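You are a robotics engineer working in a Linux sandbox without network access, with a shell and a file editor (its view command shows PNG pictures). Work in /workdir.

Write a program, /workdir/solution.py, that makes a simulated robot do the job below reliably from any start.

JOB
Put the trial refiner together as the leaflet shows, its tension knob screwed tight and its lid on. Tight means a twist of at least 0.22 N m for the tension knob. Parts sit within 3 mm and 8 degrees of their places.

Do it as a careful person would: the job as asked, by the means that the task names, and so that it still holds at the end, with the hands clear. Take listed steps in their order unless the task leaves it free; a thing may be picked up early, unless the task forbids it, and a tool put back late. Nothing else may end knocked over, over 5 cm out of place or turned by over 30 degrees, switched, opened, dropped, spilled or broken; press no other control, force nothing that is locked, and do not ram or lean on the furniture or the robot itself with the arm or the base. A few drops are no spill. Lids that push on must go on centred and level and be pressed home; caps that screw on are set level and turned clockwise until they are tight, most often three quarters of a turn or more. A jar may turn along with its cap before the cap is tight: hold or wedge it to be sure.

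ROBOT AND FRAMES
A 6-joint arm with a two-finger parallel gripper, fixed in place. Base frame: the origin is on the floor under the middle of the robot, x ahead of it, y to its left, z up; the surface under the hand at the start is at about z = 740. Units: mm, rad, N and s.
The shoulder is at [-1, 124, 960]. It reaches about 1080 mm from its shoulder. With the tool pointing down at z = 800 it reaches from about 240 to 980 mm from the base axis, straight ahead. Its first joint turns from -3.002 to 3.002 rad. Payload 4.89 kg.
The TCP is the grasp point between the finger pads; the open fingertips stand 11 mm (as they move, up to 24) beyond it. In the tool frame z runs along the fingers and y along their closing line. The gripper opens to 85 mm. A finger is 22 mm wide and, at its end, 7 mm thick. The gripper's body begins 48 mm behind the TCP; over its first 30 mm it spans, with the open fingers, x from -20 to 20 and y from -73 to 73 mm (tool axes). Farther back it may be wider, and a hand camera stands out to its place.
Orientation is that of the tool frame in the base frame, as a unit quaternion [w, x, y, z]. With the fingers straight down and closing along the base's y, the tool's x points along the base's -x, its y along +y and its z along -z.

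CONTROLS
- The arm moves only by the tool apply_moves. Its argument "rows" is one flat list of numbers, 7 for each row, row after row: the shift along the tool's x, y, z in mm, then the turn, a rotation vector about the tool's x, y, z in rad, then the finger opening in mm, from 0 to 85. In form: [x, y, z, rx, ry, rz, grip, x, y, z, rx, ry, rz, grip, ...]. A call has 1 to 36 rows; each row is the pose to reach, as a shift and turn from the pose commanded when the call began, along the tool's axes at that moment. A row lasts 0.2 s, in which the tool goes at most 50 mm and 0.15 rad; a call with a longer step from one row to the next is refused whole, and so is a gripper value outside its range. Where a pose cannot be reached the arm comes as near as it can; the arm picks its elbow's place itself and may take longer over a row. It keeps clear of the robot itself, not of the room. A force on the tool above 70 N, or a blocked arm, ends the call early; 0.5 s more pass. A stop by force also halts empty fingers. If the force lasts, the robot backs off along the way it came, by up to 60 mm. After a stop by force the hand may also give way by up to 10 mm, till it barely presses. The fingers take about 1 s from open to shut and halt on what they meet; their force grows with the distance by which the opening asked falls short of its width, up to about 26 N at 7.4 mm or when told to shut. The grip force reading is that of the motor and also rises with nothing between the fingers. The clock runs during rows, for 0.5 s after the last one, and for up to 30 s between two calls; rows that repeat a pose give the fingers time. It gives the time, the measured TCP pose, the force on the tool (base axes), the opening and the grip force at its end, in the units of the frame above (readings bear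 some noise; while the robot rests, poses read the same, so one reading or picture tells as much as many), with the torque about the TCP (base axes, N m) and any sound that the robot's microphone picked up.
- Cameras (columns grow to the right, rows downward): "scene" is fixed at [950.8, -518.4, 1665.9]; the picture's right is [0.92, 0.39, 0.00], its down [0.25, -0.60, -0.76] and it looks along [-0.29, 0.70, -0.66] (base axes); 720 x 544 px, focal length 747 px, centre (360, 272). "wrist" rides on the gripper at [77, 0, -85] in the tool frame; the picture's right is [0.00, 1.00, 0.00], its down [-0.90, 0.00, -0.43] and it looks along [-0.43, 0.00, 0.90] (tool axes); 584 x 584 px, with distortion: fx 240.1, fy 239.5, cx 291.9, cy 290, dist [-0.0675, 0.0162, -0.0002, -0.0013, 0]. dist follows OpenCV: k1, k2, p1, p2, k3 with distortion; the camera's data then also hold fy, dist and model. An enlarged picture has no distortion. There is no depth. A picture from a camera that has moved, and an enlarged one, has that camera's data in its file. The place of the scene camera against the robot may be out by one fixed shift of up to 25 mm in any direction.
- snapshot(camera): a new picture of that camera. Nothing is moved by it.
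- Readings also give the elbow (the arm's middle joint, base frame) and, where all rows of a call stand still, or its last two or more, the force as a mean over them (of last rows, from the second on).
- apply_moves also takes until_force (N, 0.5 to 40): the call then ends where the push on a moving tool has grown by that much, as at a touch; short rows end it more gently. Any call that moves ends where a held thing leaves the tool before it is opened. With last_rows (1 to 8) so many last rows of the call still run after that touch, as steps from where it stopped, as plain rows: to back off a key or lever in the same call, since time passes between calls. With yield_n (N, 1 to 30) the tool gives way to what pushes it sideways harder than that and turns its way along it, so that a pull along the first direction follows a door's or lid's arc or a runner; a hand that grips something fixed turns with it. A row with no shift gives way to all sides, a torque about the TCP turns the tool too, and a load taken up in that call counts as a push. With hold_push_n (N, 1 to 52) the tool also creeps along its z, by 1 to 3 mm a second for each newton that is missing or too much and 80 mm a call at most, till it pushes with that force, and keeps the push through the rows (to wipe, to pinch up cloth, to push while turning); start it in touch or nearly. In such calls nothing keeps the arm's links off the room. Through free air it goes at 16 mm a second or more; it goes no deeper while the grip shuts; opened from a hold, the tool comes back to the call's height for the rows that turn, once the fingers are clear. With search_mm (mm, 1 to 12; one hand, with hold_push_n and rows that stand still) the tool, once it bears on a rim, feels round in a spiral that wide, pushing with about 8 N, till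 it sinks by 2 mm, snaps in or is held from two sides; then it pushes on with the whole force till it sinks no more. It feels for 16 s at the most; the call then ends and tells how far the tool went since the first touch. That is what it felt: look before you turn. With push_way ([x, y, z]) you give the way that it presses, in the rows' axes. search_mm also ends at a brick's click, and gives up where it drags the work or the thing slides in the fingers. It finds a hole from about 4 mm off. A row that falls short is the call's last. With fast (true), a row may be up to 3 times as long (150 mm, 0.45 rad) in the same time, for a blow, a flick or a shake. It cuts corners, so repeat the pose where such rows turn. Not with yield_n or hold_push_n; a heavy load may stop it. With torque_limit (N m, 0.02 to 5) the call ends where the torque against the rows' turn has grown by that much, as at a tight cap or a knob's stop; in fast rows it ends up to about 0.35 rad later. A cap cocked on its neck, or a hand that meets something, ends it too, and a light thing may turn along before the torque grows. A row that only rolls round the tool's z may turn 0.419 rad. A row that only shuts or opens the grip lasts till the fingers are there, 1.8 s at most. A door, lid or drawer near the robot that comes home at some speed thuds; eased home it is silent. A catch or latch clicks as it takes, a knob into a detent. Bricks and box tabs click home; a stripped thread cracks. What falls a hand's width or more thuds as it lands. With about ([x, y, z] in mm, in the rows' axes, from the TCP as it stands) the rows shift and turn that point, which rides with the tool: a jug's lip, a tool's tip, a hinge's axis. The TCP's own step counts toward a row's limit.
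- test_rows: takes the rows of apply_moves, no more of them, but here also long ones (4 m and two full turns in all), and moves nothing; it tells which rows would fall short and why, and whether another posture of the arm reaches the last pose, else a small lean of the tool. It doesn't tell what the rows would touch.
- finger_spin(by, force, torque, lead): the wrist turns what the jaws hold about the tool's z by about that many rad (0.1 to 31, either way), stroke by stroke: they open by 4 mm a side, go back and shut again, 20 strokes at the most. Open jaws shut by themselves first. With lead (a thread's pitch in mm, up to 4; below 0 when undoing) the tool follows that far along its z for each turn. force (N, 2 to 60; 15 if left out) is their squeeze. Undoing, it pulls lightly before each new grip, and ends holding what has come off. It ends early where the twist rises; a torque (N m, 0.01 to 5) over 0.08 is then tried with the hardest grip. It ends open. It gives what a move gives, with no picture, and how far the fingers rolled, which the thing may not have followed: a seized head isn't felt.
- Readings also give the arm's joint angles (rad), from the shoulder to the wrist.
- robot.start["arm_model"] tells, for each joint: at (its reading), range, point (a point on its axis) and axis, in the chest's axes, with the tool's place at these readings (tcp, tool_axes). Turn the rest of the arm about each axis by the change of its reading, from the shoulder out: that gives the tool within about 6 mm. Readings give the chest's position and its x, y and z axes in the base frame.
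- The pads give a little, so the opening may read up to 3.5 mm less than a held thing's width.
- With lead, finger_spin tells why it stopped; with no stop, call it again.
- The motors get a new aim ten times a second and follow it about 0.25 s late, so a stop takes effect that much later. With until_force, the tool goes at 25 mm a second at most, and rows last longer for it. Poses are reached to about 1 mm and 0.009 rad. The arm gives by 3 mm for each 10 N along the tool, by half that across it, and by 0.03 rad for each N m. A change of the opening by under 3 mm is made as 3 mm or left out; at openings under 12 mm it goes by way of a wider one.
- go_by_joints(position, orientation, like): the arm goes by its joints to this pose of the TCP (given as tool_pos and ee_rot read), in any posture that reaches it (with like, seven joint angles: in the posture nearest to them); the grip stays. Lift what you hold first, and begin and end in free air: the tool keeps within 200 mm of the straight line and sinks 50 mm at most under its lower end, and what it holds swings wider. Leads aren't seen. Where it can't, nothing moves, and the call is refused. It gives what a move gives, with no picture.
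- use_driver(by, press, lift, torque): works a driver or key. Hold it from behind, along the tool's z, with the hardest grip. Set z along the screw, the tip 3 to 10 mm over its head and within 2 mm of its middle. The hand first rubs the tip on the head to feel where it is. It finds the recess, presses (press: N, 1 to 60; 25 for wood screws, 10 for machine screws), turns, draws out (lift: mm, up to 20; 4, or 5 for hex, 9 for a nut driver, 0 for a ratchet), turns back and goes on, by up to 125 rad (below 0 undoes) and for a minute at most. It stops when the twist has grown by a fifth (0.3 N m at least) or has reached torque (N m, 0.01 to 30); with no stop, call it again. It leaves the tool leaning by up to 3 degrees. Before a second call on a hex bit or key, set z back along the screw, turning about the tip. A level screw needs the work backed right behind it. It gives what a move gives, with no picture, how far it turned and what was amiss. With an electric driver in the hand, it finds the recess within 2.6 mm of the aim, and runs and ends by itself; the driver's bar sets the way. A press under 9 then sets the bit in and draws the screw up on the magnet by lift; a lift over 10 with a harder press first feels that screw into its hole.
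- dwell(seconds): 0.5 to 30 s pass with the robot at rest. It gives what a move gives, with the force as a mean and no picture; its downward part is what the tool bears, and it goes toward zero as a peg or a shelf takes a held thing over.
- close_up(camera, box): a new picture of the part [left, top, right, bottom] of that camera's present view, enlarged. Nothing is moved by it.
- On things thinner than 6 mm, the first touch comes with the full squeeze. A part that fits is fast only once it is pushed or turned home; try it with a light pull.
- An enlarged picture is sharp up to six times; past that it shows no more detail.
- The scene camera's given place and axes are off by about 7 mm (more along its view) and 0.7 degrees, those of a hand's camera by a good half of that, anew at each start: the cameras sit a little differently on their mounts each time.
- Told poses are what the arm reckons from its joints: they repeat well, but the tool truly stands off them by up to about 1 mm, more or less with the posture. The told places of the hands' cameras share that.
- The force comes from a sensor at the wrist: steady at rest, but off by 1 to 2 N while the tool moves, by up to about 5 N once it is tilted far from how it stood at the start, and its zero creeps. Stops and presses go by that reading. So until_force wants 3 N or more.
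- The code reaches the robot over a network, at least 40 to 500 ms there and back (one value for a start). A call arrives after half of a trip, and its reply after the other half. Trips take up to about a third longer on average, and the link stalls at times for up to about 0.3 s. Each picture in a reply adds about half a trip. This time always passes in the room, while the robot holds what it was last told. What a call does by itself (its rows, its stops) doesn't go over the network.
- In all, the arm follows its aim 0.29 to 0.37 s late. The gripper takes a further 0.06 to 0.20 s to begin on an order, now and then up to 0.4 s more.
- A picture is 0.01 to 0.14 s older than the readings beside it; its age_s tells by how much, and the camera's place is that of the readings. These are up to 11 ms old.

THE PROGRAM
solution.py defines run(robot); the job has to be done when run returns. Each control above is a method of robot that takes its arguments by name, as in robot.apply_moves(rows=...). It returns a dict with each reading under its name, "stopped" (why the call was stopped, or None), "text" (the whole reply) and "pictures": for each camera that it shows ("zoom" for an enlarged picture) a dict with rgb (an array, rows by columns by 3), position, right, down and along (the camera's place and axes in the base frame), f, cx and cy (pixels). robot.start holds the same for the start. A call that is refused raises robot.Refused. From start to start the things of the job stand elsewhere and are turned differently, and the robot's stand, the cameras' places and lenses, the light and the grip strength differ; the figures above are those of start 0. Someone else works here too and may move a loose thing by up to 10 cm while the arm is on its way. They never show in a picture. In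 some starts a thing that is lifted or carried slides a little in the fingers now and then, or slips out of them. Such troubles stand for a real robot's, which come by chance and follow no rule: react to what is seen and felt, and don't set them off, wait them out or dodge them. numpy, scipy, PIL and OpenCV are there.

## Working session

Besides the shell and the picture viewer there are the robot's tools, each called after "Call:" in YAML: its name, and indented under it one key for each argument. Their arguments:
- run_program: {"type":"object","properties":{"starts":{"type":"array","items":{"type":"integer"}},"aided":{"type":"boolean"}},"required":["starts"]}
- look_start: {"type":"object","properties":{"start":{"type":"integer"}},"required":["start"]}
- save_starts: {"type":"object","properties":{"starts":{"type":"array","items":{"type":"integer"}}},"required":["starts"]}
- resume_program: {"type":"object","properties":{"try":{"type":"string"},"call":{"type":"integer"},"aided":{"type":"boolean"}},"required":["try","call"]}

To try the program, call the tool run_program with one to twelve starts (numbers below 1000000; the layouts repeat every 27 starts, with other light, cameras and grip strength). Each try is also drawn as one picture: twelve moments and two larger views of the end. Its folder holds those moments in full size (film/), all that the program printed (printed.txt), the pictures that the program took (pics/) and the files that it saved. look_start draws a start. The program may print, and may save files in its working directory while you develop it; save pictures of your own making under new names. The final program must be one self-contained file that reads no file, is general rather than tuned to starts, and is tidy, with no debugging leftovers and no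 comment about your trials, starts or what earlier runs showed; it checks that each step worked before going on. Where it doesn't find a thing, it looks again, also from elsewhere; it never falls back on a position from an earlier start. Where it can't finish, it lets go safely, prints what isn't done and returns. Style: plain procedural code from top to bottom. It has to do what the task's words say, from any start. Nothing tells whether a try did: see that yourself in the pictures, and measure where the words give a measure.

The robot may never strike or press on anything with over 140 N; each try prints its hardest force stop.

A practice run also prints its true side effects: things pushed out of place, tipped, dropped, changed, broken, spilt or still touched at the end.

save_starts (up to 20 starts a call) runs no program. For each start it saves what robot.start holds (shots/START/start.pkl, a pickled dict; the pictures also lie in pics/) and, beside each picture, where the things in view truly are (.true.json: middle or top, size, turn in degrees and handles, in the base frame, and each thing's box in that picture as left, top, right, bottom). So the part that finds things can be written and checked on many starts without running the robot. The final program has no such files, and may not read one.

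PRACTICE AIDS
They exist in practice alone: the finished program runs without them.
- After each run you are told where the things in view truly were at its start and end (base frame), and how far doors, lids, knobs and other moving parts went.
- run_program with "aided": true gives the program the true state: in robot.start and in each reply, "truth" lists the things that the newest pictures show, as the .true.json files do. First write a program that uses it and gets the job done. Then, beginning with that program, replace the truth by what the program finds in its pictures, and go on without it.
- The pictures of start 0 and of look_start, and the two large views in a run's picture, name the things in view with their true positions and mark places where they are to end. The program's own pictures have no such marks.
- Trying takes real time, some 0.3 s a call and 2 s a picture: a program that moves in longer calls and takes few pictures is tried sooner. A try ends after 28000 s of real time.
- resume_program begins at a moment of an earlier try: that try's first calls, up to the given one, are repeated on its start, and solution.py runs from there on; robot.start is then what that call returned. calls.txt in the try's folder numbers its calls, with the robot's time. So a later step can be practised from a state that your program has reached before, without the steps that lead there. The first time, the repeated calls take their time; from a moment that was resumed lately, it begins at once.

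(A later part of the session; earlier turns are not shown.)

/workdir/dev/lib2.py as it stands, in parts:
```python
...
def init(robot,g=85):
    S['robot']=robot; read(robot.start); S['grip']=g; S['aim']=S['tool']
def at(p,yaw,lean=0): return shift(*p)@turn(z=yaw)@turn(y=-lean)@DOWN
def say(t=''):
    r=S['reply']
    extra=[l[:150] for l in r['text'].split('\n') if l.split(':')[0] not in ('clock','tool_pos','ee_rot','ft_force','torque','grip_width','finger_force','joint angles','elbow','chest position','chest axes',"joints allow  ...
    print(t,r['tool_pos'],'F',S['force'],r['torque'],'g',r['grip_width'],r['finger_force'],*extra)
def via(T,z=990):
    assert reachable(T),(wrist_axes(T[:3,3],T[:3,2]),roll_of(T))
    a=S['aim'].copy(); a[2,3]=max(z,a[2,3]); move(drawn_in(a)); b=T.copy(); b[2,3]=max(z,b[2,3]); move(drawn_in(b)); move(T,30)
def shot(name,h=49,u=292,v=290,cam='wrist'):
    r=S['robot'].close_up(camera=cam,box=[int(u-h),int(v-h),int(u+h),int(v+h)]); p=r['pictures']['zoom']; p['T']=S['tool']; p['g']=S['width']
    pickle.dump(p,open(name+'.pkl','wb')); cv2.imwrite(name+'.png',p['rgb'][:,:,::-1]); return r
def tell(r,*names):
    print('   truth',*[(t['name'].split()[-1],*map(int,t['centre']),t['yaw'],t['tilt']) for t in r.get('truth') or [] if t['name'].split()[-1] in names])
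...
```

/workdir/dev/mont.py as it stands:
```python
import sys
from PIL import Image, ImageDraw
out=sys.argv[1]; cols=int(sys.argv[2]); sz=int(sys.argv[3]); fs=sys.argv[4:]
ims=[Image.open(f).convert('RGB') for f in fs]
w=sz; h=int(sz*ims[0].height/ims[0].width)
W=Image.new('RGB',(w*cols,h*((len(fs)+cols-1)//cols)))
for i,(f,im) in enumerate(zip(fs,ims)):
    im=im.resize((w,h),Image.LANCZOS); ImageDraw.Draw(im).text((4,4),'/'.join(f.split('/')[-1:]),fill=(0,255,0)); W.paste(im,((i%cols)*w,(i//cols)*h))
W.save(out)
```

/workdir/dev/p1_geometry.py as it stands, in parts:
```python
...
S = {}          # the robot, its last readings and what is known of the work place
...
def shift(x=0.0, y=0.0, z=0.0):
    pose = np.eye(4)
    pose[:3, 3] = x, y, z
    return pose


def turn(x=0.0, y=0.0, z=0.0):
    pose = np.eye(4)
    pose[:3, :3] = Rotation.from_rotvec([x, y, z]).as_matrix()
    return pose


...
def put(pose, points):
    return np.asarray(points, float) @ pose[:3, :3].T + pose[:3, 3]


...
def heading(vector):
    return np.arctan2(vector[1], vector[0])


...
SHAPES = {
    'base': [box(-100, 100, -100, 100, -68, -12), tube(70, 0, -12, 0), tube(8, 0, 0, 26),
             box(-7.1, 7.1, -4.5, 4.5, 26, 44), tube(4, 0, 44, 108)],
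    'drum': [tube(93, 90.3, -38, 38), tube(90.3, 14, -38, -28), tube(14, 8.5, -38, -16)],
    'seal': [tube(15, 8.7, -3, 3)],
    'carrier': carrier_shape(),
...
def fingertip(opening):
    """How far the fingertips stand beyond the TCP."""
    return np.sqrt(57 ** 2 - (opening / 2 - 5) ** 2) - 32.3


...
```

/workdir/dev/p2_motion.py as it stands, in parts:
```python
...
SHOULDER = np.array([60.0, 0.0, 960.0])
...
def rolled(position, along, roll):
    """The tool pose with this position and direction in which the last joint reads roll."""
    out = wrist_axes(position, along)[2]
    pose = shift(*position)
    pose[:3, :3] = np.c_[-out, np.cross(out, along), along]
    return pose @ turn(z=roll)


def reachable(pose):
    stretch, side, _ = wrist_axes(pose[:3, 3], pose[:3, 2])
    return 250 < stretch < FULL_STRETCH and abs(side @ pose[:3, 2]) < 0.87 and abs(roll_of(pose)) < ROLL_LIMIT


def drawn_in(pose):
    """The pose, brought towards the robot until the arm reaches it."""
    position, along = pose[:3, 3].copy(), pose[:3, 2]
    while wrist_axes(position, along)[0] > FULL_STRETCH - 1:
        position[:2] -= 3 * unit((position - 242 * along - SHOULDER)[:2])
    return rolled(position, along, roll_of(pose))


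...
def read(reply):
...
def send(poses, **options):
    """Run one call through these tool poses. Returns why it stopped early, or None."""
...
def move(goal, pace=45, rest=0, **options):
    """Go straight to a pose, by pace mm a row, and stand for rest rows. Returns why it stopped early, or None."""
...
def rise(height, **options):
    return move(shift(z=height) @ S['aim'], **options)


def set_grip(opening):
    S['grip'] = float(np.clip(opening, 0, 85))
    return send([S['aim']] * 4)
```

Call:
resume_program:
  try: "014_start1"
  call: 224
  aided: true

```text
start 1: the program ran to its end; ended at 460 s after 22 calls; force stops 0; side effects: none; picture: runs/015_start1/film.png
truly, at the start (base frame, mm): trial refiner base middle [418.0, -414.0, 829.0], turned -44.0 degrees; refiner drum middle [517.0, -173.0, 778.0], turned -130.0 degrees; spindle seal middle [607.0, 38.0, 743.0], turned -89.0 degrees; stone carrier middle [174.0, -456.0, 749.0], turned -135.0 degrees; granite roller middle [393.0, -685.0, 770.0], turned 111.0 degrees; drum wiper middle [86.0, -633.0, 746.0], turned -44.0 degrees; granite roller middle [269.0, -825.0, 770.0], turned 171.0 degrees; drum wiper middle [56.0, -558.0, 746.0], turned 109.0 degrees; pressure block middle [60.0, -708.0, 747.0], turned 6.0 degrees; tension spring middle [752.0, -234.0, 753.0], turned -94.0 degrees; spring collar middle [94.0, -792.0, 744.0], turned 24.0 degrees; drum lid middle [647.0, -343.0, 754.0], turned -135.0 degrees; tension knob middle [789.0, -400.0, 755.0], turned 98.0 degrees; leaflet middle [626.0, -671.0, 873.0], turned -137.0 degrees
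truly, at the end (base frame, mm): trial refiner base middle [418.0, -414.0, 829.0], turned -44.0 degrees; refiner drum middle [419.0, -413.0, 848.0], turned -130.0 degrees; spindle seal middle [419.0, -414.0, 835.0], turned -92.0 degrees; stone carrier middle [418.0, -414.0, 847.0], turned -45.0 degrees; granite roller middle [386.0, -383.0, 850.0], turned 135.0 degrees; drum wiper middle [376.0, -455.0, 848.0], turned -46.0 degrees; granite roller middle [448.0, -445.0, 850.0], turned 135.0 degrees; drum wiper middle [460.0, -373.0, 848.0], turned -45.0 degrees; pressure block middle [419.0, -413.0, 863.0], turned -44.0 degrees; tension spring middle [419.0, -414.0, 883.0], turned -112.0 degrees; spring collar middle [419.0, -414.0, 900.0], turned 39.0 degrees; drum lid middle [647.0, -343.0, 754.0], turned -135.0 degrees; tension knob middle [418.0, -414.0, 922.0], turned 77.0 degrees; leaflet middle [626.0, -671.0, 873.0], turned -137.0 degrees; draining board middle [262.0, -672.0, 752.0], turned -135.0 degrees
knob [790.0, -400.8, 781.6] F [ 0.11 -0.29  0.38] [0.07, 0.01, 0.04] g 32.0 35.6
   truth ('knob', 789, -400, 784, 98.0, 0)
   truth ('knob', 419, -414, 939, 76.0, 0)
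in [419.3, -414.5, 952.6] F [-0.2 -0.1 -0.1] [0.09, 0.02, 0.02] g 32.0 35.6 stopped in row 15: the force on the tool changed by as much as was asked; the commanded pose now lies on the row's line, as far along as the tool got
   truth ('collar', 419, -414, 900, 39.0, 0) ('knob', 418, -414, 926, 76.0, 0)
push [419.3, -414.5, 952.6] F [-0.55  0.89  6.93] [0.14, 0.08, 0.01] g 32.0 35.6
   truth ('collar', 419, -414, 900, 39.0, 0) ('knob', 418, -414, 926, 76.0, 0)
spin [418.7, -413.9, 952.0] F [-0.01 -0.33  0.07] [0.05, -0.01, 0.0] g 48.0 0.0 fingers rolled: 6.283 strokes: 4
['stopped', 'text', 'clock', 'tool_pos', 'ee_rot', 'ft_force', 'mean force', 'torque', 'grip_width', 'finger_force', 'joint angles', 'elbow', 'chest position', 'chest axes', 'fingers rolled', 'strokes', 'truth', 'pictures']
   truth ('base', 418, -414, 829, -44.0, 0) ('spring', 420, -414, 883, -112.0, 0) ('collar', 419, -414, 900, 39.0, 0) ('knob', 418, -414, 925, 76.0, 0)
spin [418.9, -413.8, 951.3] F [ 0.01 -0.32 -0.41] [0.07, -0.01, 0.0] g 48.0 0.1 fingers rolled: 6.283 strokes: 4
['stopped', 'text', 'clock', 'tool_pos', 'ee_rot', 'ft_force', 'mean force', 'torque', 'grip_width', 'finger_force', 'joint angles', 'elbow', 'chest position', 'chest axes', 'fingers rolled', 'strokes', 'truth', 'pictures']
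   truth ('base', 418, -414, 829, -44.0, 0) ('spring', 420, -414, 883, -112.0, 0) ('collar', 419, -414, 900, 39.0, 0) ('knob', 418, -414, 924, 76.0, 0)
spin [418.7, -413.6, 951.0] F [ 0.62 -0.6   0.37] [0.11, 0.07, 0.02] g 48.0 0.0 fingers rolled: 6.283 strokes: 4
['stopped', 'text', 'clock', 'tool_pos', 'ee_rot', 'ft_force', 'mean force', 'torque', 'grip_width', 'finger_force', 'joint angles', 'elbow', 'chest position', 'chest axes', 'fingers rolled', 'strokes', 'truth', 'pictures']
   truth ('base', 418, -414, 829, -44.0, 0) ('spring', 419, -414, 883, -112.0, 0) ('collar', 419, -414, 900, 39.0, 0) ('knob', 418, -414, 922, 77.0, 0)
```

```bash
cd /workdir
tail -4 runs/015_start1/calls.txt
cat > dev/e12.py <<'E'
def run(robot):
    init(robot,48)
    for i in range(4):
        r=read(robot.finger_spin(by=12.56,force=15,torque=0.3,lead=1.25)); say('spin'); print(r['stopped']); tell(shot(f'k{i}',70,292,340),'knob','collar','spring','base')
        if r['stopped'] or r['fingers rolled']<12: print(r['text']); break
E
cat dev/p1_geometry.py dev/p2_motion.py dev/lib2.py dev/e12.py > solution.py
```

```text
243 427.2 s finger_spin
244 427.2 s close_up
245 459.9 s finger_spin
246 460.0 s close_up
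```

Call:
resume_program:
  try: "015_start1"
  call: 246
  aided: true

```text
start 1: the program ran to its end; ended at 558 s after 4 calls; force stops 0; side effects: none; picture: runs/016_start1/film.png
truly, at the start (base frame, mm): trial refiner base middle [418.0, -414.0, 829.0], turned -44.0 degrees; refiner drum middle [517.0, -173.0, 778.0], turned -130.0 degrees; spindle seal middle [607.0, 38.0, 743.0], turned -89.0 degrees; stone carrier middle [174.0, -456.0, 749.0], turned -135.0 degrees; granite roller middle [393.0, -685.0, 770.0], turned 111.0 degrees; drum wiper middle [86.0, -633.0, 746.0], turned -44.0 degrees; granite roller middle [269.0, -825.0, 770.0], turned 171.0 degrees; drum wiper middle [56.0, -558.0, 746.0], turned 109.0 degrees; pressure block middle [60.0, -708.0, 747.0], turned 6.0 degrees; tension spring middle [752.0, -234.0, 753.0], turned -94.0 degrees; spring collar middle [94.0, -792.0, 744.0], turned 24.0 degrees; drum lid middle [647.0, -343.0, 754.0], turned -135.0 degrees; tension knob middle [789.0, -400.0, 755.0], turned 98.0 degrees; leaflet middle [626.0, -671.0, 873.0], turned -137.0 degrees
truly, at the end (base frame, mm): trial refiner base middle [418.0, -414.0, 829.0], turned -44.0 degrees; refiner drum middle [419.0, -413.0, 848.0], turned -130.0 degrees; spindle seal middle [419.0, -414.0, 835.0], turned -92.0 degrees; stone carrier middle [418.0, -414.0, 847.0], turned -45.0 degrees; granite roller middle [386.0, -383.0, 850.0], turned 135.0 degrees; drum wiper middle [377.0, -455.0, 848.0], turned -46.0 degrees; granite roller middle [449.0, -445.0, 850.0], turned 135.0 degrees; drum wiper middle [459.0, -373.0, 848.0], turned -45.0 degrees; pressure block middle [419.0, -413.0, 863.0], turned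 -44.0 degrees; tension spring middle [420.0, -414.0, 883.0], turned -112.0 degrees; spring collar middle [419.0, -414.0, 899.0], turned 39.0 degrees; drum lid middle [647.0, -343.0, 754.0], turned -135.0 degrees; tension knob middle [418.0, -414.0, 918.0], turned 41.0 degrees; leaflet middle [626.0, -671.0, 873.0], turned -137.0 degrees; draining board middle [262.0, -672.0, 752.0], turned -135.0 degrees
spin [418.7, -413.8, 949.2] F [ 0.44 -0.29  0.05] [0.07, 0.06, 0.01] g 48.0 0.1 fingers rolled: 12.566 strokes: 6
None
   truth ('base', 418, -414, 829, -44.0, 0) ('spring', 419, -414, 883, -112.0, 0) ('collar', 419, -414, 900, 39.0, 0) ('knob', 418, -414, 920, 78.0, 0)
spin [418.6, -413.8, 948.6] F [ 0.41 -0.39  0.08] [0.09, 0.07, 0.0] g 48.0 0.1 fingers rolled: 6.475 strokes: 5 stopped: the twist at the wrist rose to the torque asked for
the twist at the wrist rose to the torque asked for
   truth ('base', 418, -414, 829, -44.0, 0) ('spring', 420, -414, 883, -112.0, 0) ('collar', 419, -414, 899, 39.0, 0) ('knob', 418, -414, 918, 41.0, 0)
clock: 557.5
tool_pos: [418.6, -413.8, 948.6]
ee_rot: [-0.001, 0.629, 0.777, -0.001]
ft_force: [0.5, -0.5, 0.0]
mean force: [0.41, -0.39, 0.08]
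torque: [0.09, 0.07, 0.0]
grip_width: 48.0
finger_force: 0.1
joint angles: [-1.103, 0.204, 0.0, 1.861, 2.063, 1.574, 0.258]
elbow: [105.0, -74.2, 1375.9]
chest position: [-0.1, 0.1, 960.1]
chest axes: [[1.0, 0.0, 0.0], [0.0, 1.0, 0.0], [0.0, 0.0, 1.0]]
fingers rolled: 6.475
strokes: 5
stopped: the twist at the wrist rose to the torque asked for
```

```bash
cd /workdir
cat > dev/e13.py <<'E'
def run(robot):
    init(robot,48); rise(50)
    S['grip']=72
    G=at([648,-343.1,754+fingertip(54)],np.radians(-30))
    via(shift(z=120)@G,1020); shot('l0',146,292,290); move(shift(z=40)@G); shot('l00',146,292,290); move(G,8,until_force=5); set_grip(0); say('lid'); rise(30,rest=2); say('up'); tell(shot('l1',200,292,330),'lid')
    T=B@at([0,0,G[2,3]-740],0)
    via(shift(z=945)@T,1020); tell(shot('l2',200,292,330),'lid')
    move(shift(z=875)@T,2,until_force=4); say('in'); tell(shot('l3',200,292,330),'lid')
    send([S['aim']]*8,hold_push_n=12); say('push'); tell(shot('l4',200,292,330),'lid','drum')
    send([S['aim']]*12,hold_push_n=25); say('push'); tell(shot('l4',200,292,330),'lid','drum')
    set_grip(72); rise(80); tell(shot('l5',146,292,290),'lid','drum','knob')
    move(shift(x=-150,y=150,z=-40)@S['aim']@turn(y=0.6)); shot('l6',146,292,290)
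E
cat dev/p1_geometry.py dev/p2_motion.py dev/lib2.py dev/e13.py > solution.py
```

```text
(no output)
```

Call:
resume_program:
  try: "016_start1"
  call: 250
  aided: true

```text
start 1: the program ran to its end; ended at 596 s after 26 calls; force stops 0; side effects: none; picture: runs/017_start1/film.png
truly, at the start (base frame, mm): trial refiner base middle [418.0, -414.0, 829.0], turned -44.0 degrees; refiner drum middle [517.0, -173.0, 778.0], turned -130.0 degrees; spindle seal middle [607.0, 38.0, 743.0], turned -89.0 degrees; stone carrier middle [174.0, -456.0, 749.0], turned -135.0 degrees; granite roller middle [393.0, -685.0, 770.0], turned 111.0 degrees; drum wiper middle [86.0, -633.0, 746.0], turned -44.0 degrees; granite roller middle [269.0, -825.0, 770.0], turned 171.0 degrees; drum wiper middle [56.0, -558.0, 746.0], turned 109.0 degrees; pressure block middle [60.0, -708.0, 747.0], turned 6.0 degrees; tension spring middle [752.0, -234.0, 753.0], turned -94.0 degrees; spring collar middle [94.0, -792.0, 744.0], turned 24.0 degrees; drum lid middle [647.0, -343.0, 754.0], turned -135.0 degrees; tension knob middle [789.0, -400.0, 755.0], turned 98.0 degrees; leaflet middle [626.0, -671.0, 873.0], turned -137.0 degrees
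truly, at the end (base frame, mm): trial refiner base middle [418.0, -414.0, 829.0], turned -44.0 degrees; refiner drum middle [419.0, -413.0, 848.0], turned -130.0 degrees; stone carrier middle [418.0, -414.0, 847.0], turned -45.0 degrees; granite roller middle [386.0, -383.0, 850.0], turned 135.0 degrees; drum wiper middle [377.0, -456.0, 848.0], turned -45.0 degrees; granite roller middle [449.0, -445.0, 850.0], turned 135.0 degrees; drum wiper middle [459.0, -373.0, 848.0], turned -44.0 degrees; pressure block middle [419.0, -413.0, 863.0], turned -44.0 degrees; tension spring middle [420.0, -414.0, 883.0], turned -112.0 degrees; spring collar middle [419.0, -414.0, 899.0], turned 40.0 degrees; drum lid middle [418.0, -413.0, 894.0], turned -152.0 degrees; tension knob middle [418.0, -414.0, 918.0], turned 41.0 degrees
lid [648.2, -342.7, 774.7] F [-0.01 -0.64  0.54] [0.06, -0.05, -0.01] g 52.0 35.6
up [648.2, -342.8, 804.7] F [ 0.07 -0.73 -1.17] [0.14, 0.03, -0.01] g 52.0 35.6
   truth ('lid', 648, -342, 784, -135.0, 0)
   truth ('lid', 418, -414, 958, -149.0, 0)
in [419.9, -414.7, 914.4] F [ 0.4 -0.8 -0.1] [0.01, 0.14, 0.01] g 52.8 35.9 stopped in row 35: the force on the tool changed by as much as was asked; the commanded pose now lies on the row's line, as far along as the tool got
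   truth ('lid', 418, -413, 895, -152.0, 0)
push [419.7, -414.8, 913.5] F [0.03 1.67 9.31] [-0.11, 0.21, -0.02] g 52.8 35.1
   truth ('drum', 419, -413, 848, -130.0, 0) ('lid', 418, -414, 894, -152.0, 0)
push [419.6, -414.8, 913.4] F [-1.91  3.99 22.29] [0.12, 0.18, -0.08] g 52.8 35.9
   truth ('drum', 419, -413, 848, -130.0, 0) ('lid', 418, -414, 894, -152.0, 0)
   truth ('drum', 419, -413, 848, -130.0, 0) ('lid', 418, -413, 894, -152.0, 0) ('knob', 418, -414, 918, 41.0, 0)
```

```bash
cd /workdir; R=runs/017_start1; python dev/mont.py /tmp/m.png 3 520 $R/l0.png $R/l00.png $R/l1.png $R/l2.png $R/l5.png $R/l6.png
```

```text
(no output)
```

View /tmp/m.png

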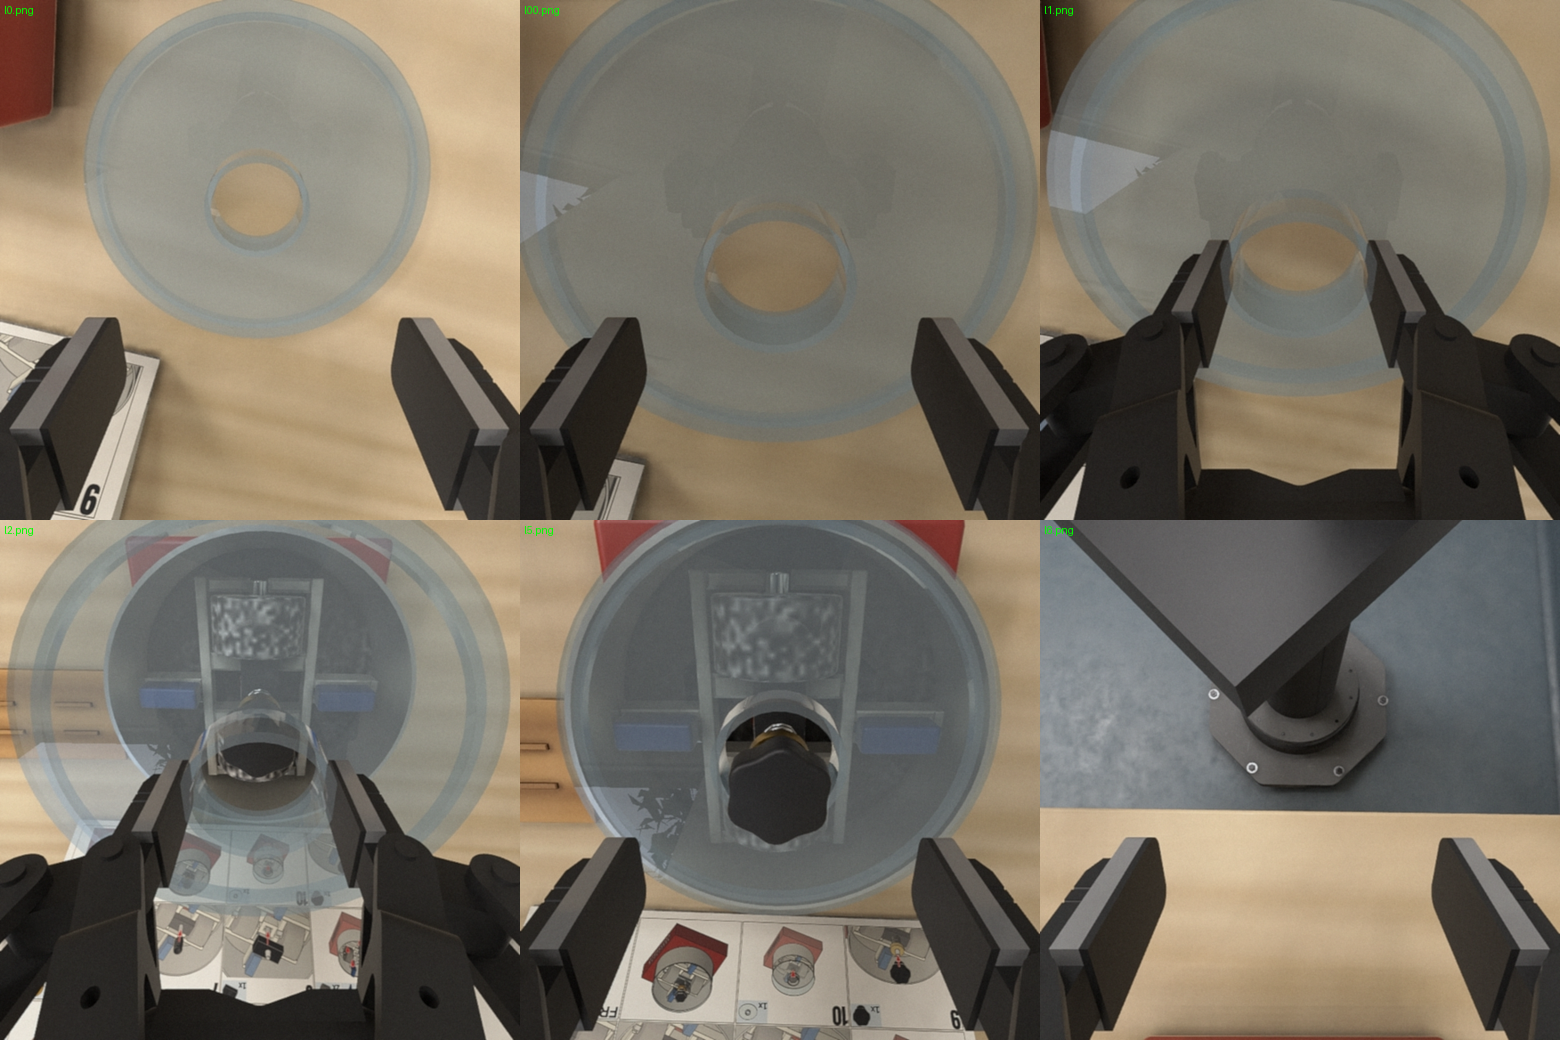

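```bash
cd /workdir
cat dev/geo.py; python - <<'E'
import pickle,numpy as np
for s in list(range(0,29,3))+[54]:
    d=pickle.load(open(f'shots/{s}/start.pkl','rb'))
    print(s,d['tool_pos'],d['chest position'],np.round(d['chest axes'],3).tolist()[0],d['joint angles'],d['pictures']['wrist']['f'],np.round(d['pictures']['scene']['position']))
print(d['arm_model']); print(d.keys()); print({k:v for k,v in d['pictures']['wrist'].items() if k!='rgb'})
p=pickle.load(open('runs/017_start1/l1.pkl','rb')); print({k:v for k,v in p.items() if k!='rgb'})
E
python dev/mont.py /tmp/m.png 4 480 $(for s in 0 2 4 5 7 8 12 14 15 17 20 23; do ls shots/$s/pics/*scene.png; done)
```

```text
import numpy as np, cv2
from scipy.spatial.transform import Rotation
def shift(x=0.0,y=0.0,z=0.0):
    T=np.eye(4); T[:3,3]=x,y,z; return T
def turn(x=0.0,y=0.0,z=0.0):
    T=np.eye(4); T[:3,:3]=Rotation.from_rotvec([x,y,z]).as_matrix(); return T
def nudge(v): return shift(*v[:3])@turn(*v[3:6])
def put(T,P): return np.asarray(P,float)@T[:3,:3].T+T[:3,3]
inv=np.linalg.inv
def box(x0,x1,y0,y1,z0,z1): return ('box',np.array([x0+x1,y0+y1,z0+z1])/2,np.abs([x1-x0,y1-y0,z1-z0])/2)
def tube(r,bore,z0,z1,lobe=0): return ('tube',np.array([0,0,(z0+z1)/2]),np.array([r,bore,(z1-z0)/2,lobe]))
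def gap(shape,P):
    best=np.full(P.shape[:-1],1e3)
    for kind,c,h in shape:
        Q=P-c
        if kind=='box': d=np.abs(Q)-h
        else:
            r=np.hypot(Q[...,0],Q[...,1]); out=h[0]+(h[3]*np.cos(6*np.arctan2(Q[...,1],Q[...,0])) if h[3] else 0)
            d=np.stack([np.maximum(r-out,h[1]-r if h[1] else -1e3),np.abs(Q[...,2])-h[2]],-1)
        best=np.minimum(best,np.linalg.norm(np.maximum(d,0),axis=-1)+np.minimum(d.max(-1),0))
    return best
def lines(shape,eye,pitch,like=None):
    L=[]
    for i,(kind,c,h) in enumerate(shape):
        h0=(like or shape)[i][2]
        if kind=='box':
            for k in range(3):
                n=max(2,int(2*h0[k]/pitch))
                for a in (-1,1):
                    for b in (-1,1):
                        L.append(c+np.roll(np.stack([np.linspace(-1,1,n+1),np.full(n+1,a),np.full(n+1,b)],1),k,1)*h)
        else:
            for r,r0,lobe in ((h[0],h0[0],h[3]),(h[1],h0[1],0)):
                if r0:
                    t=np.linspace(0,2*np.pi,max(24,int(2*np.pi*r0/pitch))+1); rr=r+lobe*np.cos(6*t)
                    for s in (-1,1): L.append(c+np.stack([rr*np.cos(t),rr*np.sin(t),0*t+s*h[2]],1))
            e=eye-c; side=np.arccos(min(1,h[0]/np.hypot(e[0],e[1])))
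            if not h[3]:
                z=np.linspace(-h[2],h[2],max(2,int(2*h0[2]/pitch))+1)
                for t in np.arctan2(e[1],e[0])+np.array([side,-side]):
                    L.append(c+np.stack([0*z+h[0]*np.cos(t),0*z+h[0]*np.sin(t),z],1))
    return np.vstack([(l[1:]+l[:-1])/2 for l in L]),np.vstack([l[1:]-l[:-1] for l in L])
def seen(shape,P,eye):
    d=eye-P; d/=np.linalg.norm(d,axis=1)[:,None]
    s=np.geomspace(0.8,130,36)
    return gap(shape,P[:,None]+d[:,None]*s[:,None]).min(1)>-0.15
def told(pic):
    T=np.eye(4); T[:3]=np.stack([pic['right'],pic['down'],pic['along'],pic['position']],1); return T
def pix(pic,Q):
    x=Q[...,0]/Q[...,2]; y=Q[...,1]/Q[...,2]
    if pic.get('dist') is not None:
        k1,k2,p1,p2,k3=pic['dist']; r2=x*x+y*y; k=1+k1*r2+k2*r2*r2+k3*r2**3
        x,y=x*k+2*p1*x*y+p2*(r2+2*x*x),y*k+p1*(r2+2*y*y)+2*p2*x*y
    return np.stack([pic['f']*x+pic['cx'],pic.get('fy',pic['f'])*y+pic['cy']],-1)
def match(pic,C,P,D,reach):
    Q=put(C,P); uv=pix(pic,Q); t=pix(pic,put(C,P+D))-uv
    ln=np.linalg.norm(t,axis=1)+1e-9; n=np.stack([t[:,1],-t[:,0]],1)/ln[:,None]
    k=pic['f']/np.median(Q[:,2]); step=max(0.5,reach*k/10)
    if 'lin' not in pic: pic['lin']=np.sqrt(pic['rgb'].astype(np.float32)+10)
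    im=cv2.GaussianBlur(pic['lin'],(0,0),max(0.7,0.7*step))
    o=np.arange(-11,12)*step
    g=(uv[:,None,None]+n[:,None,None]*o[None,:,None,None]+t[:,None,None]*np.linspace(-.5,.5,5)[:,None]).astype(np.float32)
    c=cv2.remap(im,g[...,0].reshape(len(P),-1),g[...,1].reshape(len(P),-1),cv2.INTER_LINEAR,borderMode=cv2.BORDER_REPLICATE).reshape(len(P),23,5,3).mean(2)
    e=np.linalg.norm(c[:,2:]-c[:,:-2],axis=2)
    sc=e*np.exp(-0.5*(np.arange(-10,11)/6)**2); pk=(e[:,1:-1]>=e[:,2:])&(e[:,1:-1]>=e[:,:-2])
    i=np.argmax(sc[:,1:-1]*pk,1)+1; a=np.arange(len(P)); l,m,r=e[a,i-1],e[a,i],e[a,i+1]
    off=(i-10+np.clip(0.5*(l-r)/(l-2*m+r-1e-6),-.5,.5))*step
    H,W=im.shape[:2]; ok=(uv[:,0]>4)&(uv[:,0]<W-5)&(uv[:,1]>4)&(uv[:,1]<H-5)&pk.any(1)&(ln>0.25*k*np.linalg.norm(D,axis=1))
    return uv+n*off[:,None],n,np.clip(m/0.6-0.15,0,1)*ok,k
0 [481.2, 354.8, 1098.2] [0.2, -0.1, 960.0] [1.0, 0.0, 0.0] [0.454, 0.103, 0.0, 1.576, 1.682, 1.571, 0.454] 240.1 [ 951. -518. 1666.]
3 [500.2, -408.4, 1037.4] [0.0, -0.2, 960.0] [1.0, 0.0, 0.0] [-0.972, 0.248, 0.0, 1.56, 1.81, 1.571, -0.974] 240.1 [-263. -633. 1552.]
6 [494.5, 276.6, 1059.1] [0.0, -0.0, 959.9] [1.0, 0.0, 0.0] [0.304, 0.033, 0.0, 1.752, 1.787, 1.571, 0.304] 240.1 [ 721. -278. 1558.]
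9 [589.0, 69.6, 1078.5] [0.1, 0.1, 960.1] [1.0, 0.0, 0.0] [-0.124, 0.07, 0.0, 1.663, 1.735, 1.571, -0.124] 240.1 [ 944. -565. 1772.]
12 [426.1, 374.3, 1099.7] [-0.1, 0.1, 960.1] [1.0, 0.0, 0.0] [0.538, 0.038, 0.0, 1.642, 1.681, 1.571, 0.538] 240.1 [ 842. -115. 1633.]
15 [262.0, 395.6, 1090.5] [0.0, 0.0, 959.9] [1.0, 0.0, 0.0] [0.792, -0.155, 0.0, 1.847, 1.691, 1.573, 0.792] 240.1 [ 628. -328. 1566.]
18 [406.1, 350.5, 1143.1] [0.0, 0.2, 960.1] [1.0, -0.0, 0.0] [0.517, -0.042, 0.0, 1.613, 1.569, 1.571, 0.517] 240.1 [ 169. -792. 1842.]
21 [383.0, 391.9, 1036.5] [-0.1, -0.1, 960.0] [1.0, 0.0, 0.0] [0.614, 0.03, 0.0, 1.815, 1.845, 1.571, 0.613] 240.1 [ 650. -661. 1753.]
24 [511.8, 383.3, 1082.1] [-0.1, 0.0, 960.0] [1.0, 0.0, 0.0] [0.476, 0.211, 0.0, 1.492, 1.702, 1.571, 0.475] 240.1 [ 568. -237. 1548.]
27 [358.2, 439.0, 1109.2] [-0.0, 0.1, 960.1] [1.0, 0.0, 0.0] [0.719, 0.054, 0.0, 1.602, 1.656, 1.571, 0.719] 240.1 [ 761. -531. 1735.]
54 [245.7, 438.3, 1110.5] [0.0, 0.1, 960.1] [1.0, 0.0, 0.0] [0.885, -0.08, 0.0, 1.731, 1.651, 1.571, 0.885] 240.1 [ 669. -323. 1440.]
{'at': [0.88506, -0.08011, 0.0, 1.73084, 1.65108, 1.5708, 0.88523], 'range': [[-2.96706, 2.96706], [-1.65806, 1.95477], [0.0, 0.0], [0.03491, 2.86234], [-1.15192, 4.76475], [-2.96706, 2.96706], [-3.05433, 3.05433]], 'point': [[60.0, 0.0, 0.0], [-46.8, 87.4, 0.0], [-46.8, 87.4, 0.0], [33.0, -21.9, 423.6], [280.5, 280.5, 392.4], [182.2, 360.9, 392.4], [245.5, 438.4, 292.4]], 'axis': [[0.0, 0.0, 1.0], [-0.774, 0.6332, 0.0], [0.0, 0.0, 0.0], [-0.774, 0.6332, 0.0], [0.774, -0.6332, 0.0], [-0.6332, -0.774, -0.0005], [0.0003, 0.0004, -1.0]], 'slides': [False, False, False, False, False, False, False], 'tcp': [245.6, 438.4, 150.4], 'tool_axes': [[-1.0, 0.0002, -0.0003], [0.0002, 1.0, 0.0004], [0.0003, 0.0004, -1.0]]}
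dict_keys(['stopped', 'text', 'clock', 'tool_pos', 'ee_rot', 'ft_force', 'torque', 'grip_width', 'finger_force', 'joint angles', 'elbow', 'chest position', 'chest axes', 'pictures', 'arm_model'])
{'position': array([ 169. ,  438.9, 1194.8]), 'right': array([ 1.6e-03,  1.0e+00, -9.0e-04]), 'down': array([ 0.9022, -0.001 ,  0.4313]), 'along': array([ 0.4313, -0.0015, -0.9023]), 'f': 240.1, 'cx': 291.9, 'cy': 290.0, 'fy': 239.5, 'dist': array([-0.0675,  0.0162, -0.0002, -0.0013,  0.    ]), 'model': 'radial', 'age_s': 0.111}
{'position': array([ 582.4, -304.9,  889.3]), 'right': array([0.5003, 0.8658, 0.0056]), 'down': array([ 0.7807, -0.4538,  0.4295]), 'along': array([ 0.3744, -0.2105, -0.903 ]), 'f': 325.5, 'cx': 290.1, 'cy': 231.9, 'age_s': 0.033, 'T': array([[-8.65869130e-01,  5.00258436e-01,  3.48513917e-03,
         6.48200000e+02],
       [ 5.00270433e-01,  8.65853134e-01,  5.27669666e-03,
        -3.42800000e+02],
       [-3.77906657e-04,  6.31244083e-03, -9.99980005e-01,
         8.04700000e+02],
       [ 0.00000000e+00,  0.00000000e+00,  0.00000000e+00,
         1.00000000e+00]]), 'g': 52.0}
```

View /tmp/m.png

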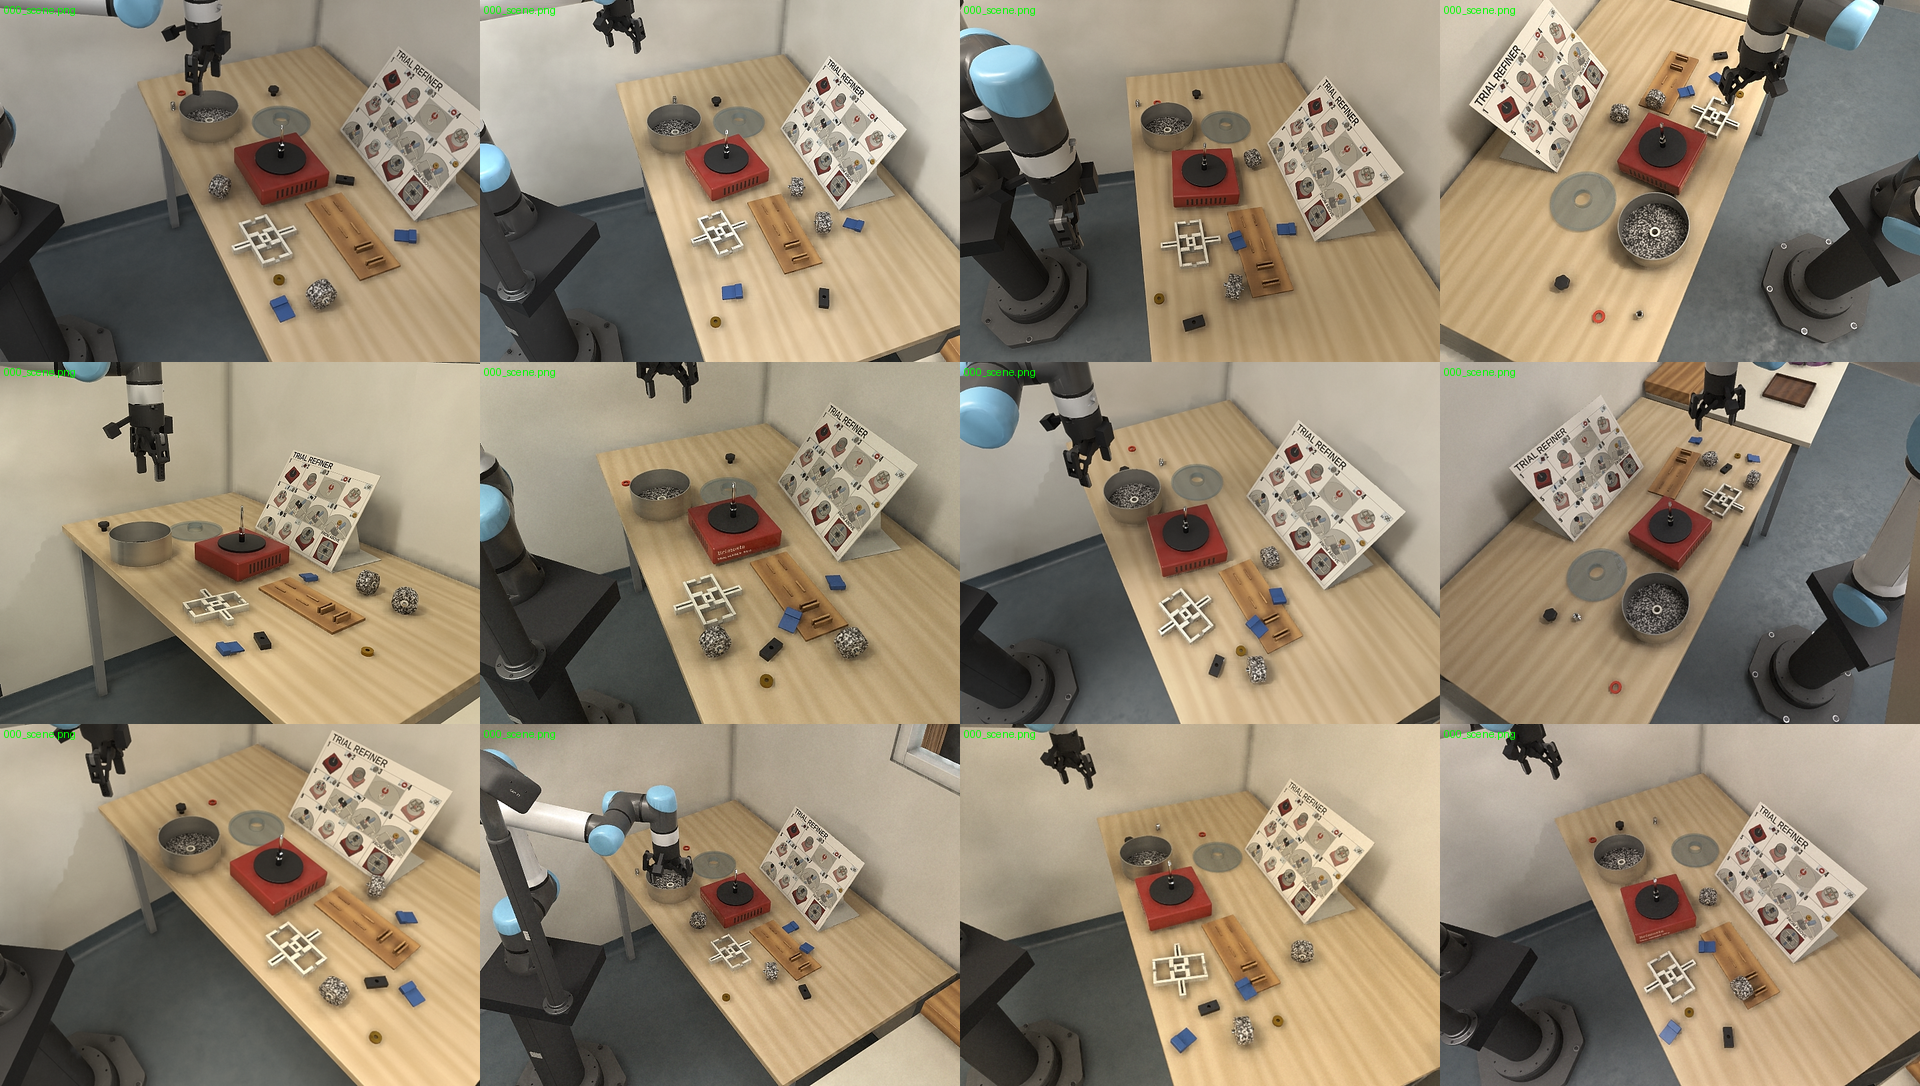

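```bash
cd /workdir; python - <<'E'
import json,glob,numpy as np
f=sorted(glob.glob('shots/0/pics/*.true.json')); print(f); t=json.load(open(f[0])); print(str(t)[:600])
for s in range(27):
    T={}
    for f in sorted(glob.glob(f'shots/{s}/pics/*.true.json')):
        d=json.load(open(f)); d=d if isinstance(d,list) else d.get('things',d)
        for t in d: T[(t['name'],tuple(t['centre']))]=t
    T=list(T.values())
    b=[t for t in T if 'base' in t['name']][0]
    out=[]
    for t in T:
        n=t['name'].split()[-1]; z=t['centre'][2]
        if (n=='wiper' and (z!=746 or t['tilt']!=81)) or (n=='roller' and (z!=770 or t['tilt']>1)) or (n not in('wiper','roller','leaflet') and (t['tilt']>0 or z!={'base':829,'drum':778,'seal':743,'carrier':749,'block':747,'spring':753,'collar':744,'lid':754,'knob':755,'board':752}.get(n,z))): out.append((n,int(z),t['tilt']))
    L=[t for t in T if 'leaflet' in t['name']]
    print(s,len(T),'base',b['centre'][:2],b['yaw'],'leaf',[(np.round(np.array(l['centre'][:2])-b['centre'][:2]).tolist(),l['yaw']) for l in L],out)
E
```

```text
['shots/0/pics/000_scene.true.json', 'shots/0/pics/000_wrist.true.json']
{'time_s': 0.0, 'things': [{'name': 'trial refiner base', 'centre': [613.0, 510.0, 829.0], 'size': [200.0, 200.0, 178.0], 'yaw': 135.0, 'tilt': 0, 'foot_top_z': [740.0, 918.0], 'box': [351, 186, 495, 309]}, {'name': 'refiner drum', 'centre': [324.0, 656.0, 778.0], 'size': [186.0, 186.0, 76.0], 'yaw': 136.0, 'tilt': 0, 'foot_top_z': [740.0, 816.0], 'box': [268, 135, 358, 215]}, {'name': 'spindle seal', 'centre': [148.0, 793.0, 743.0], 'size': [30.0, 30.0, 6.0], 'yaw': 49.0, 'tilt': 0, 'foot_top_z': [740.0, 746.0], 'box': [266, 135, 279, 144]}, {'name': 'stone carrier', 'centre': [663.0, 260.0, 
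0 13 base [613.0, 510.0] 135.0 leaf [] []
1 14 base [418.0, -414.0] -44.0 leaf [([208.0, -257.0], -137.0)] []
2 13 base [552.0, -422.0] -127.0 leaf [] []
3 15 base [672.0, -372.0] -135.0 leaf [([102.0, -247.0], -139.0)] [('roller', 778, 0)]
4 13 base [759.0, -75.0] -97.0 leaf [] [('wiper', 754, 81)]
5 13 base [463.0, 533.0] -48.0 leaf [] [('roller', 778, 7), ('wiper', 749, 93)]
6 12 base [509.0, 460.0] -44.0 leaf [] []
7 11 base [869.0, 8.0] 95.0 leaf [] []
8 13 base [483.0, -384.0] -45.0 leaf [] [('wiper', 752, 72)]
9 12 base [516.0, 526.0] -39.0 leaf [] []
10 13 base [407.0, 464.0] -44.0 leaf [] []
11 13 base [328.0, -481.0] 45.0 leaf [] [('roller', 778, 0)]
12 13 base [589.0, 490.0] -54.0 leaf [] [('wiper', 754, 81), ('wiper', 754, 81)]
13 13 base [606.0, 524.0] -48.0 leaf [] [('roller', 778, 0), ('wiper', 754, 81)]
14 14 base [448.0, 484.0] 38.0 leaf [] [('roller', 766, 71)]
15 13 base [643.0, 468.0] 133.0 leaf [] [('roller', 770, 87)]
16 13 base [415.0, -508.0] -128.0 leaf [] []
17 12 base [518.0, -601.0] -139.0 leaf [] [('wiper', 752, 72)]
18 13 base [675.0, 91.0] -93.0 leaf [] []
19 13 base [488.0, 539.0] -53.0 leaf [] [('wiper', 749, 95)]
20 13 base [531.0, -456.0] 134.0 leaf [] [('wiper', 753, 80)]
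21 13 base [517.0, 552.0] -45.0 leaf [] [('roller', 778, 7)]
22 13 base [591.0, 441.0] -51.0 leaf [] []
23 13 base [426.0, -515.0] -54.0 leaf [] [('roller', 778, 0), ('wiper', 750, 94)]
24 14 base [376.0, 441.0] 135.0 leaf [] []
25 13 base [509.0, 549.0] -53.0 leaf [] [('roller', 778, 0)]
26 14 base [484.0, 343.0] -48.0 leaf [] [('wiper', 750, 93)]
```

```bash
cd /workdir; ls runs/017_start1/pics | tail -8; cat runs/017_start1/pics/$(ls runs/017_start1/pics | grep json | tail -1) | head -c 700; df -h /workdir | tail -1; du -sh runs
```

```text
325_zoom.json
325_zoom.png
327_zoom.json
327_zoom.png
330_zoom.json
330_zoom.png
332_zoom.json
332_zoom.png
{"position": [258.5, -253.9, 1055.9], "right": [0.6992, 0.715, 0.0012], "down": [0.7067, -0.6908, -0.1527], "along": [-0.1082, 0.1076, -0.9882], "f": 457.0, "cx": 290.6, "cy": 291.7, "age_s": 0.023}/dev/vda        252G  1.8G   80G   3% /
310M	runs
```

```bash
cd /workdir; cat > dev/e14.py <<'E'
import json
LOG=[]
def take(point,span,label):
    lens=S['robot'].start['pictures']['wrist']
    x,y,z=put(inv(S['tool']@S['told']),point)
    k=lens['f']/z*(1+lens['dist'][0]*(x*x+y*y)/z/z)
    half=np.clip(k*span,49,200)
    u,v=np.clip([lens['cx']+k*x,lens['cy']+k*y],half,583-half)
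    r=S['robot'].close_up(camera='wrist',box=[int(u-half),int(v-half),int(u+half),int(v+half)])
    p={k:v for k,v in r['pictures']['zoom'].items() if k!='rgb'}
    p.update(tool=S['tool'],width=S['width'],label=label,truth=r['truth']); LOG.append(p)
    for t in r['truth']: S['truth'][(t['name'].split()[-1],int(t['centre'][0])//8,int(t['centre'][1])//8)]=t
def leaning(point,lean,way=None):
    way=heading(point-SHOULDER) if way is None else way
    return np.array([np.sin(lean)*np.cos(way),np.sin(lean)*np.sin(way),-np.cos(lean)])
def over(point,height):
    for lean in np.radians(np.arange(0,60,5)):
        along=leaning(point,lean); pose=rolled(point-height*along,along,0)
        if reachable(pose): return pose
def go(T,z):
    a=S['aim'].copy(); a[2,3]=max(z,a[2,3]); b=T.copy(); b[2,3]=max(z,b[2,3])
    for P in (drawn_in(a),drawn_in(b),T):
        if norm(P-S['aim'])>2 or P is T:
            r=move(P)
            if r: print('STOP',r[:120],S['tool'][:3,3])
def run(robot):
    init(robot,85)
    w=robot.start['pictures']['wrist']; C=np.eye(4); C[:3]=np.c_[w['right'],w['down'],w['along'],w['position']]
    S['told']=inv(S['tool'])@C
    S['truth']={(t['name'].split()[-1],int(t['centre'][0])//8,int(t['centre'][1])//8):t for t in robot.start['truth']}
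    pickle.dump(robot.start,open('start.pkl','wb'))
    b=np.array([t for k,t in S['truth'].items() if k[0]=='base'][0]['centre']); b[2]=810; az=heading(b-SHOULDER)
    for k,(height,lean,way,roll) in enumerate(((290,0,0,0),(190,0,0,-2.1),(190,0,0,2.1),(170,0,0,0),(230,0.5,0,0),(230,0.45,1.3,1.0),(230,0.45,-1.3,-1.0))):
        along=leaning(b,lean,az+way); T=drawn_in(rolled(b-height*along,along,roll))
        go(T,0); take(b,165,'base')
    for r,z,lean,aim,azs in ((540,1150,0,540,(-54,-18,18,54)),(780,1130,0.26,930,(40,20,0,-20,-40))):
        for a in az+np.radians(azs):
            e=np.array([np.cos(a),np.sin(a),0]); P=SHOULDER+r*e; P[2]=z; Q=SHOULDER+aim*e; Q[2]=740
            go(rolled(P,leaning(P,lean),0),1130); take(Q,290,'survey')
    rng=np.random.default_rng(int(b[0]))
    todo=[(k[0],t) for k,t in S['truth'].items() if k[0] in SHAPES and k[0]!='base']
    todo.sort(key=lambda kt:heading(np.array(kt[1]['centre'])))
    for kind,t in todo:
        P=np.array(t['centre'])+np.r_[rng.normal(0,4,2),0]; big=kind in('drum','lid','carrier','board')
        T=over(P,240 if big else 170); go(T,930 if kind!='drum' else 1000); take(P,190 if big else 130,kind+' top')
        if kind!='board':
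            T=over(P,120 if big else 90)@turn(z=rng.uniform(-1.2,1.2)); go(T,0); take(P,125 if big else 55,kind+' near')
        if kind in ('carrier','drum','lid'): go(over(P,240),0)
    pickle.dump((LOG,list(S['truth'].items())),open('log.pkl','wb'))
    print(len(LOG),len(todo))
E
cat dev/p1_geometry.py dev/p2_motion.py dev/lib2.py dev/e14.py > solution.py
```

```text
(no output)
```

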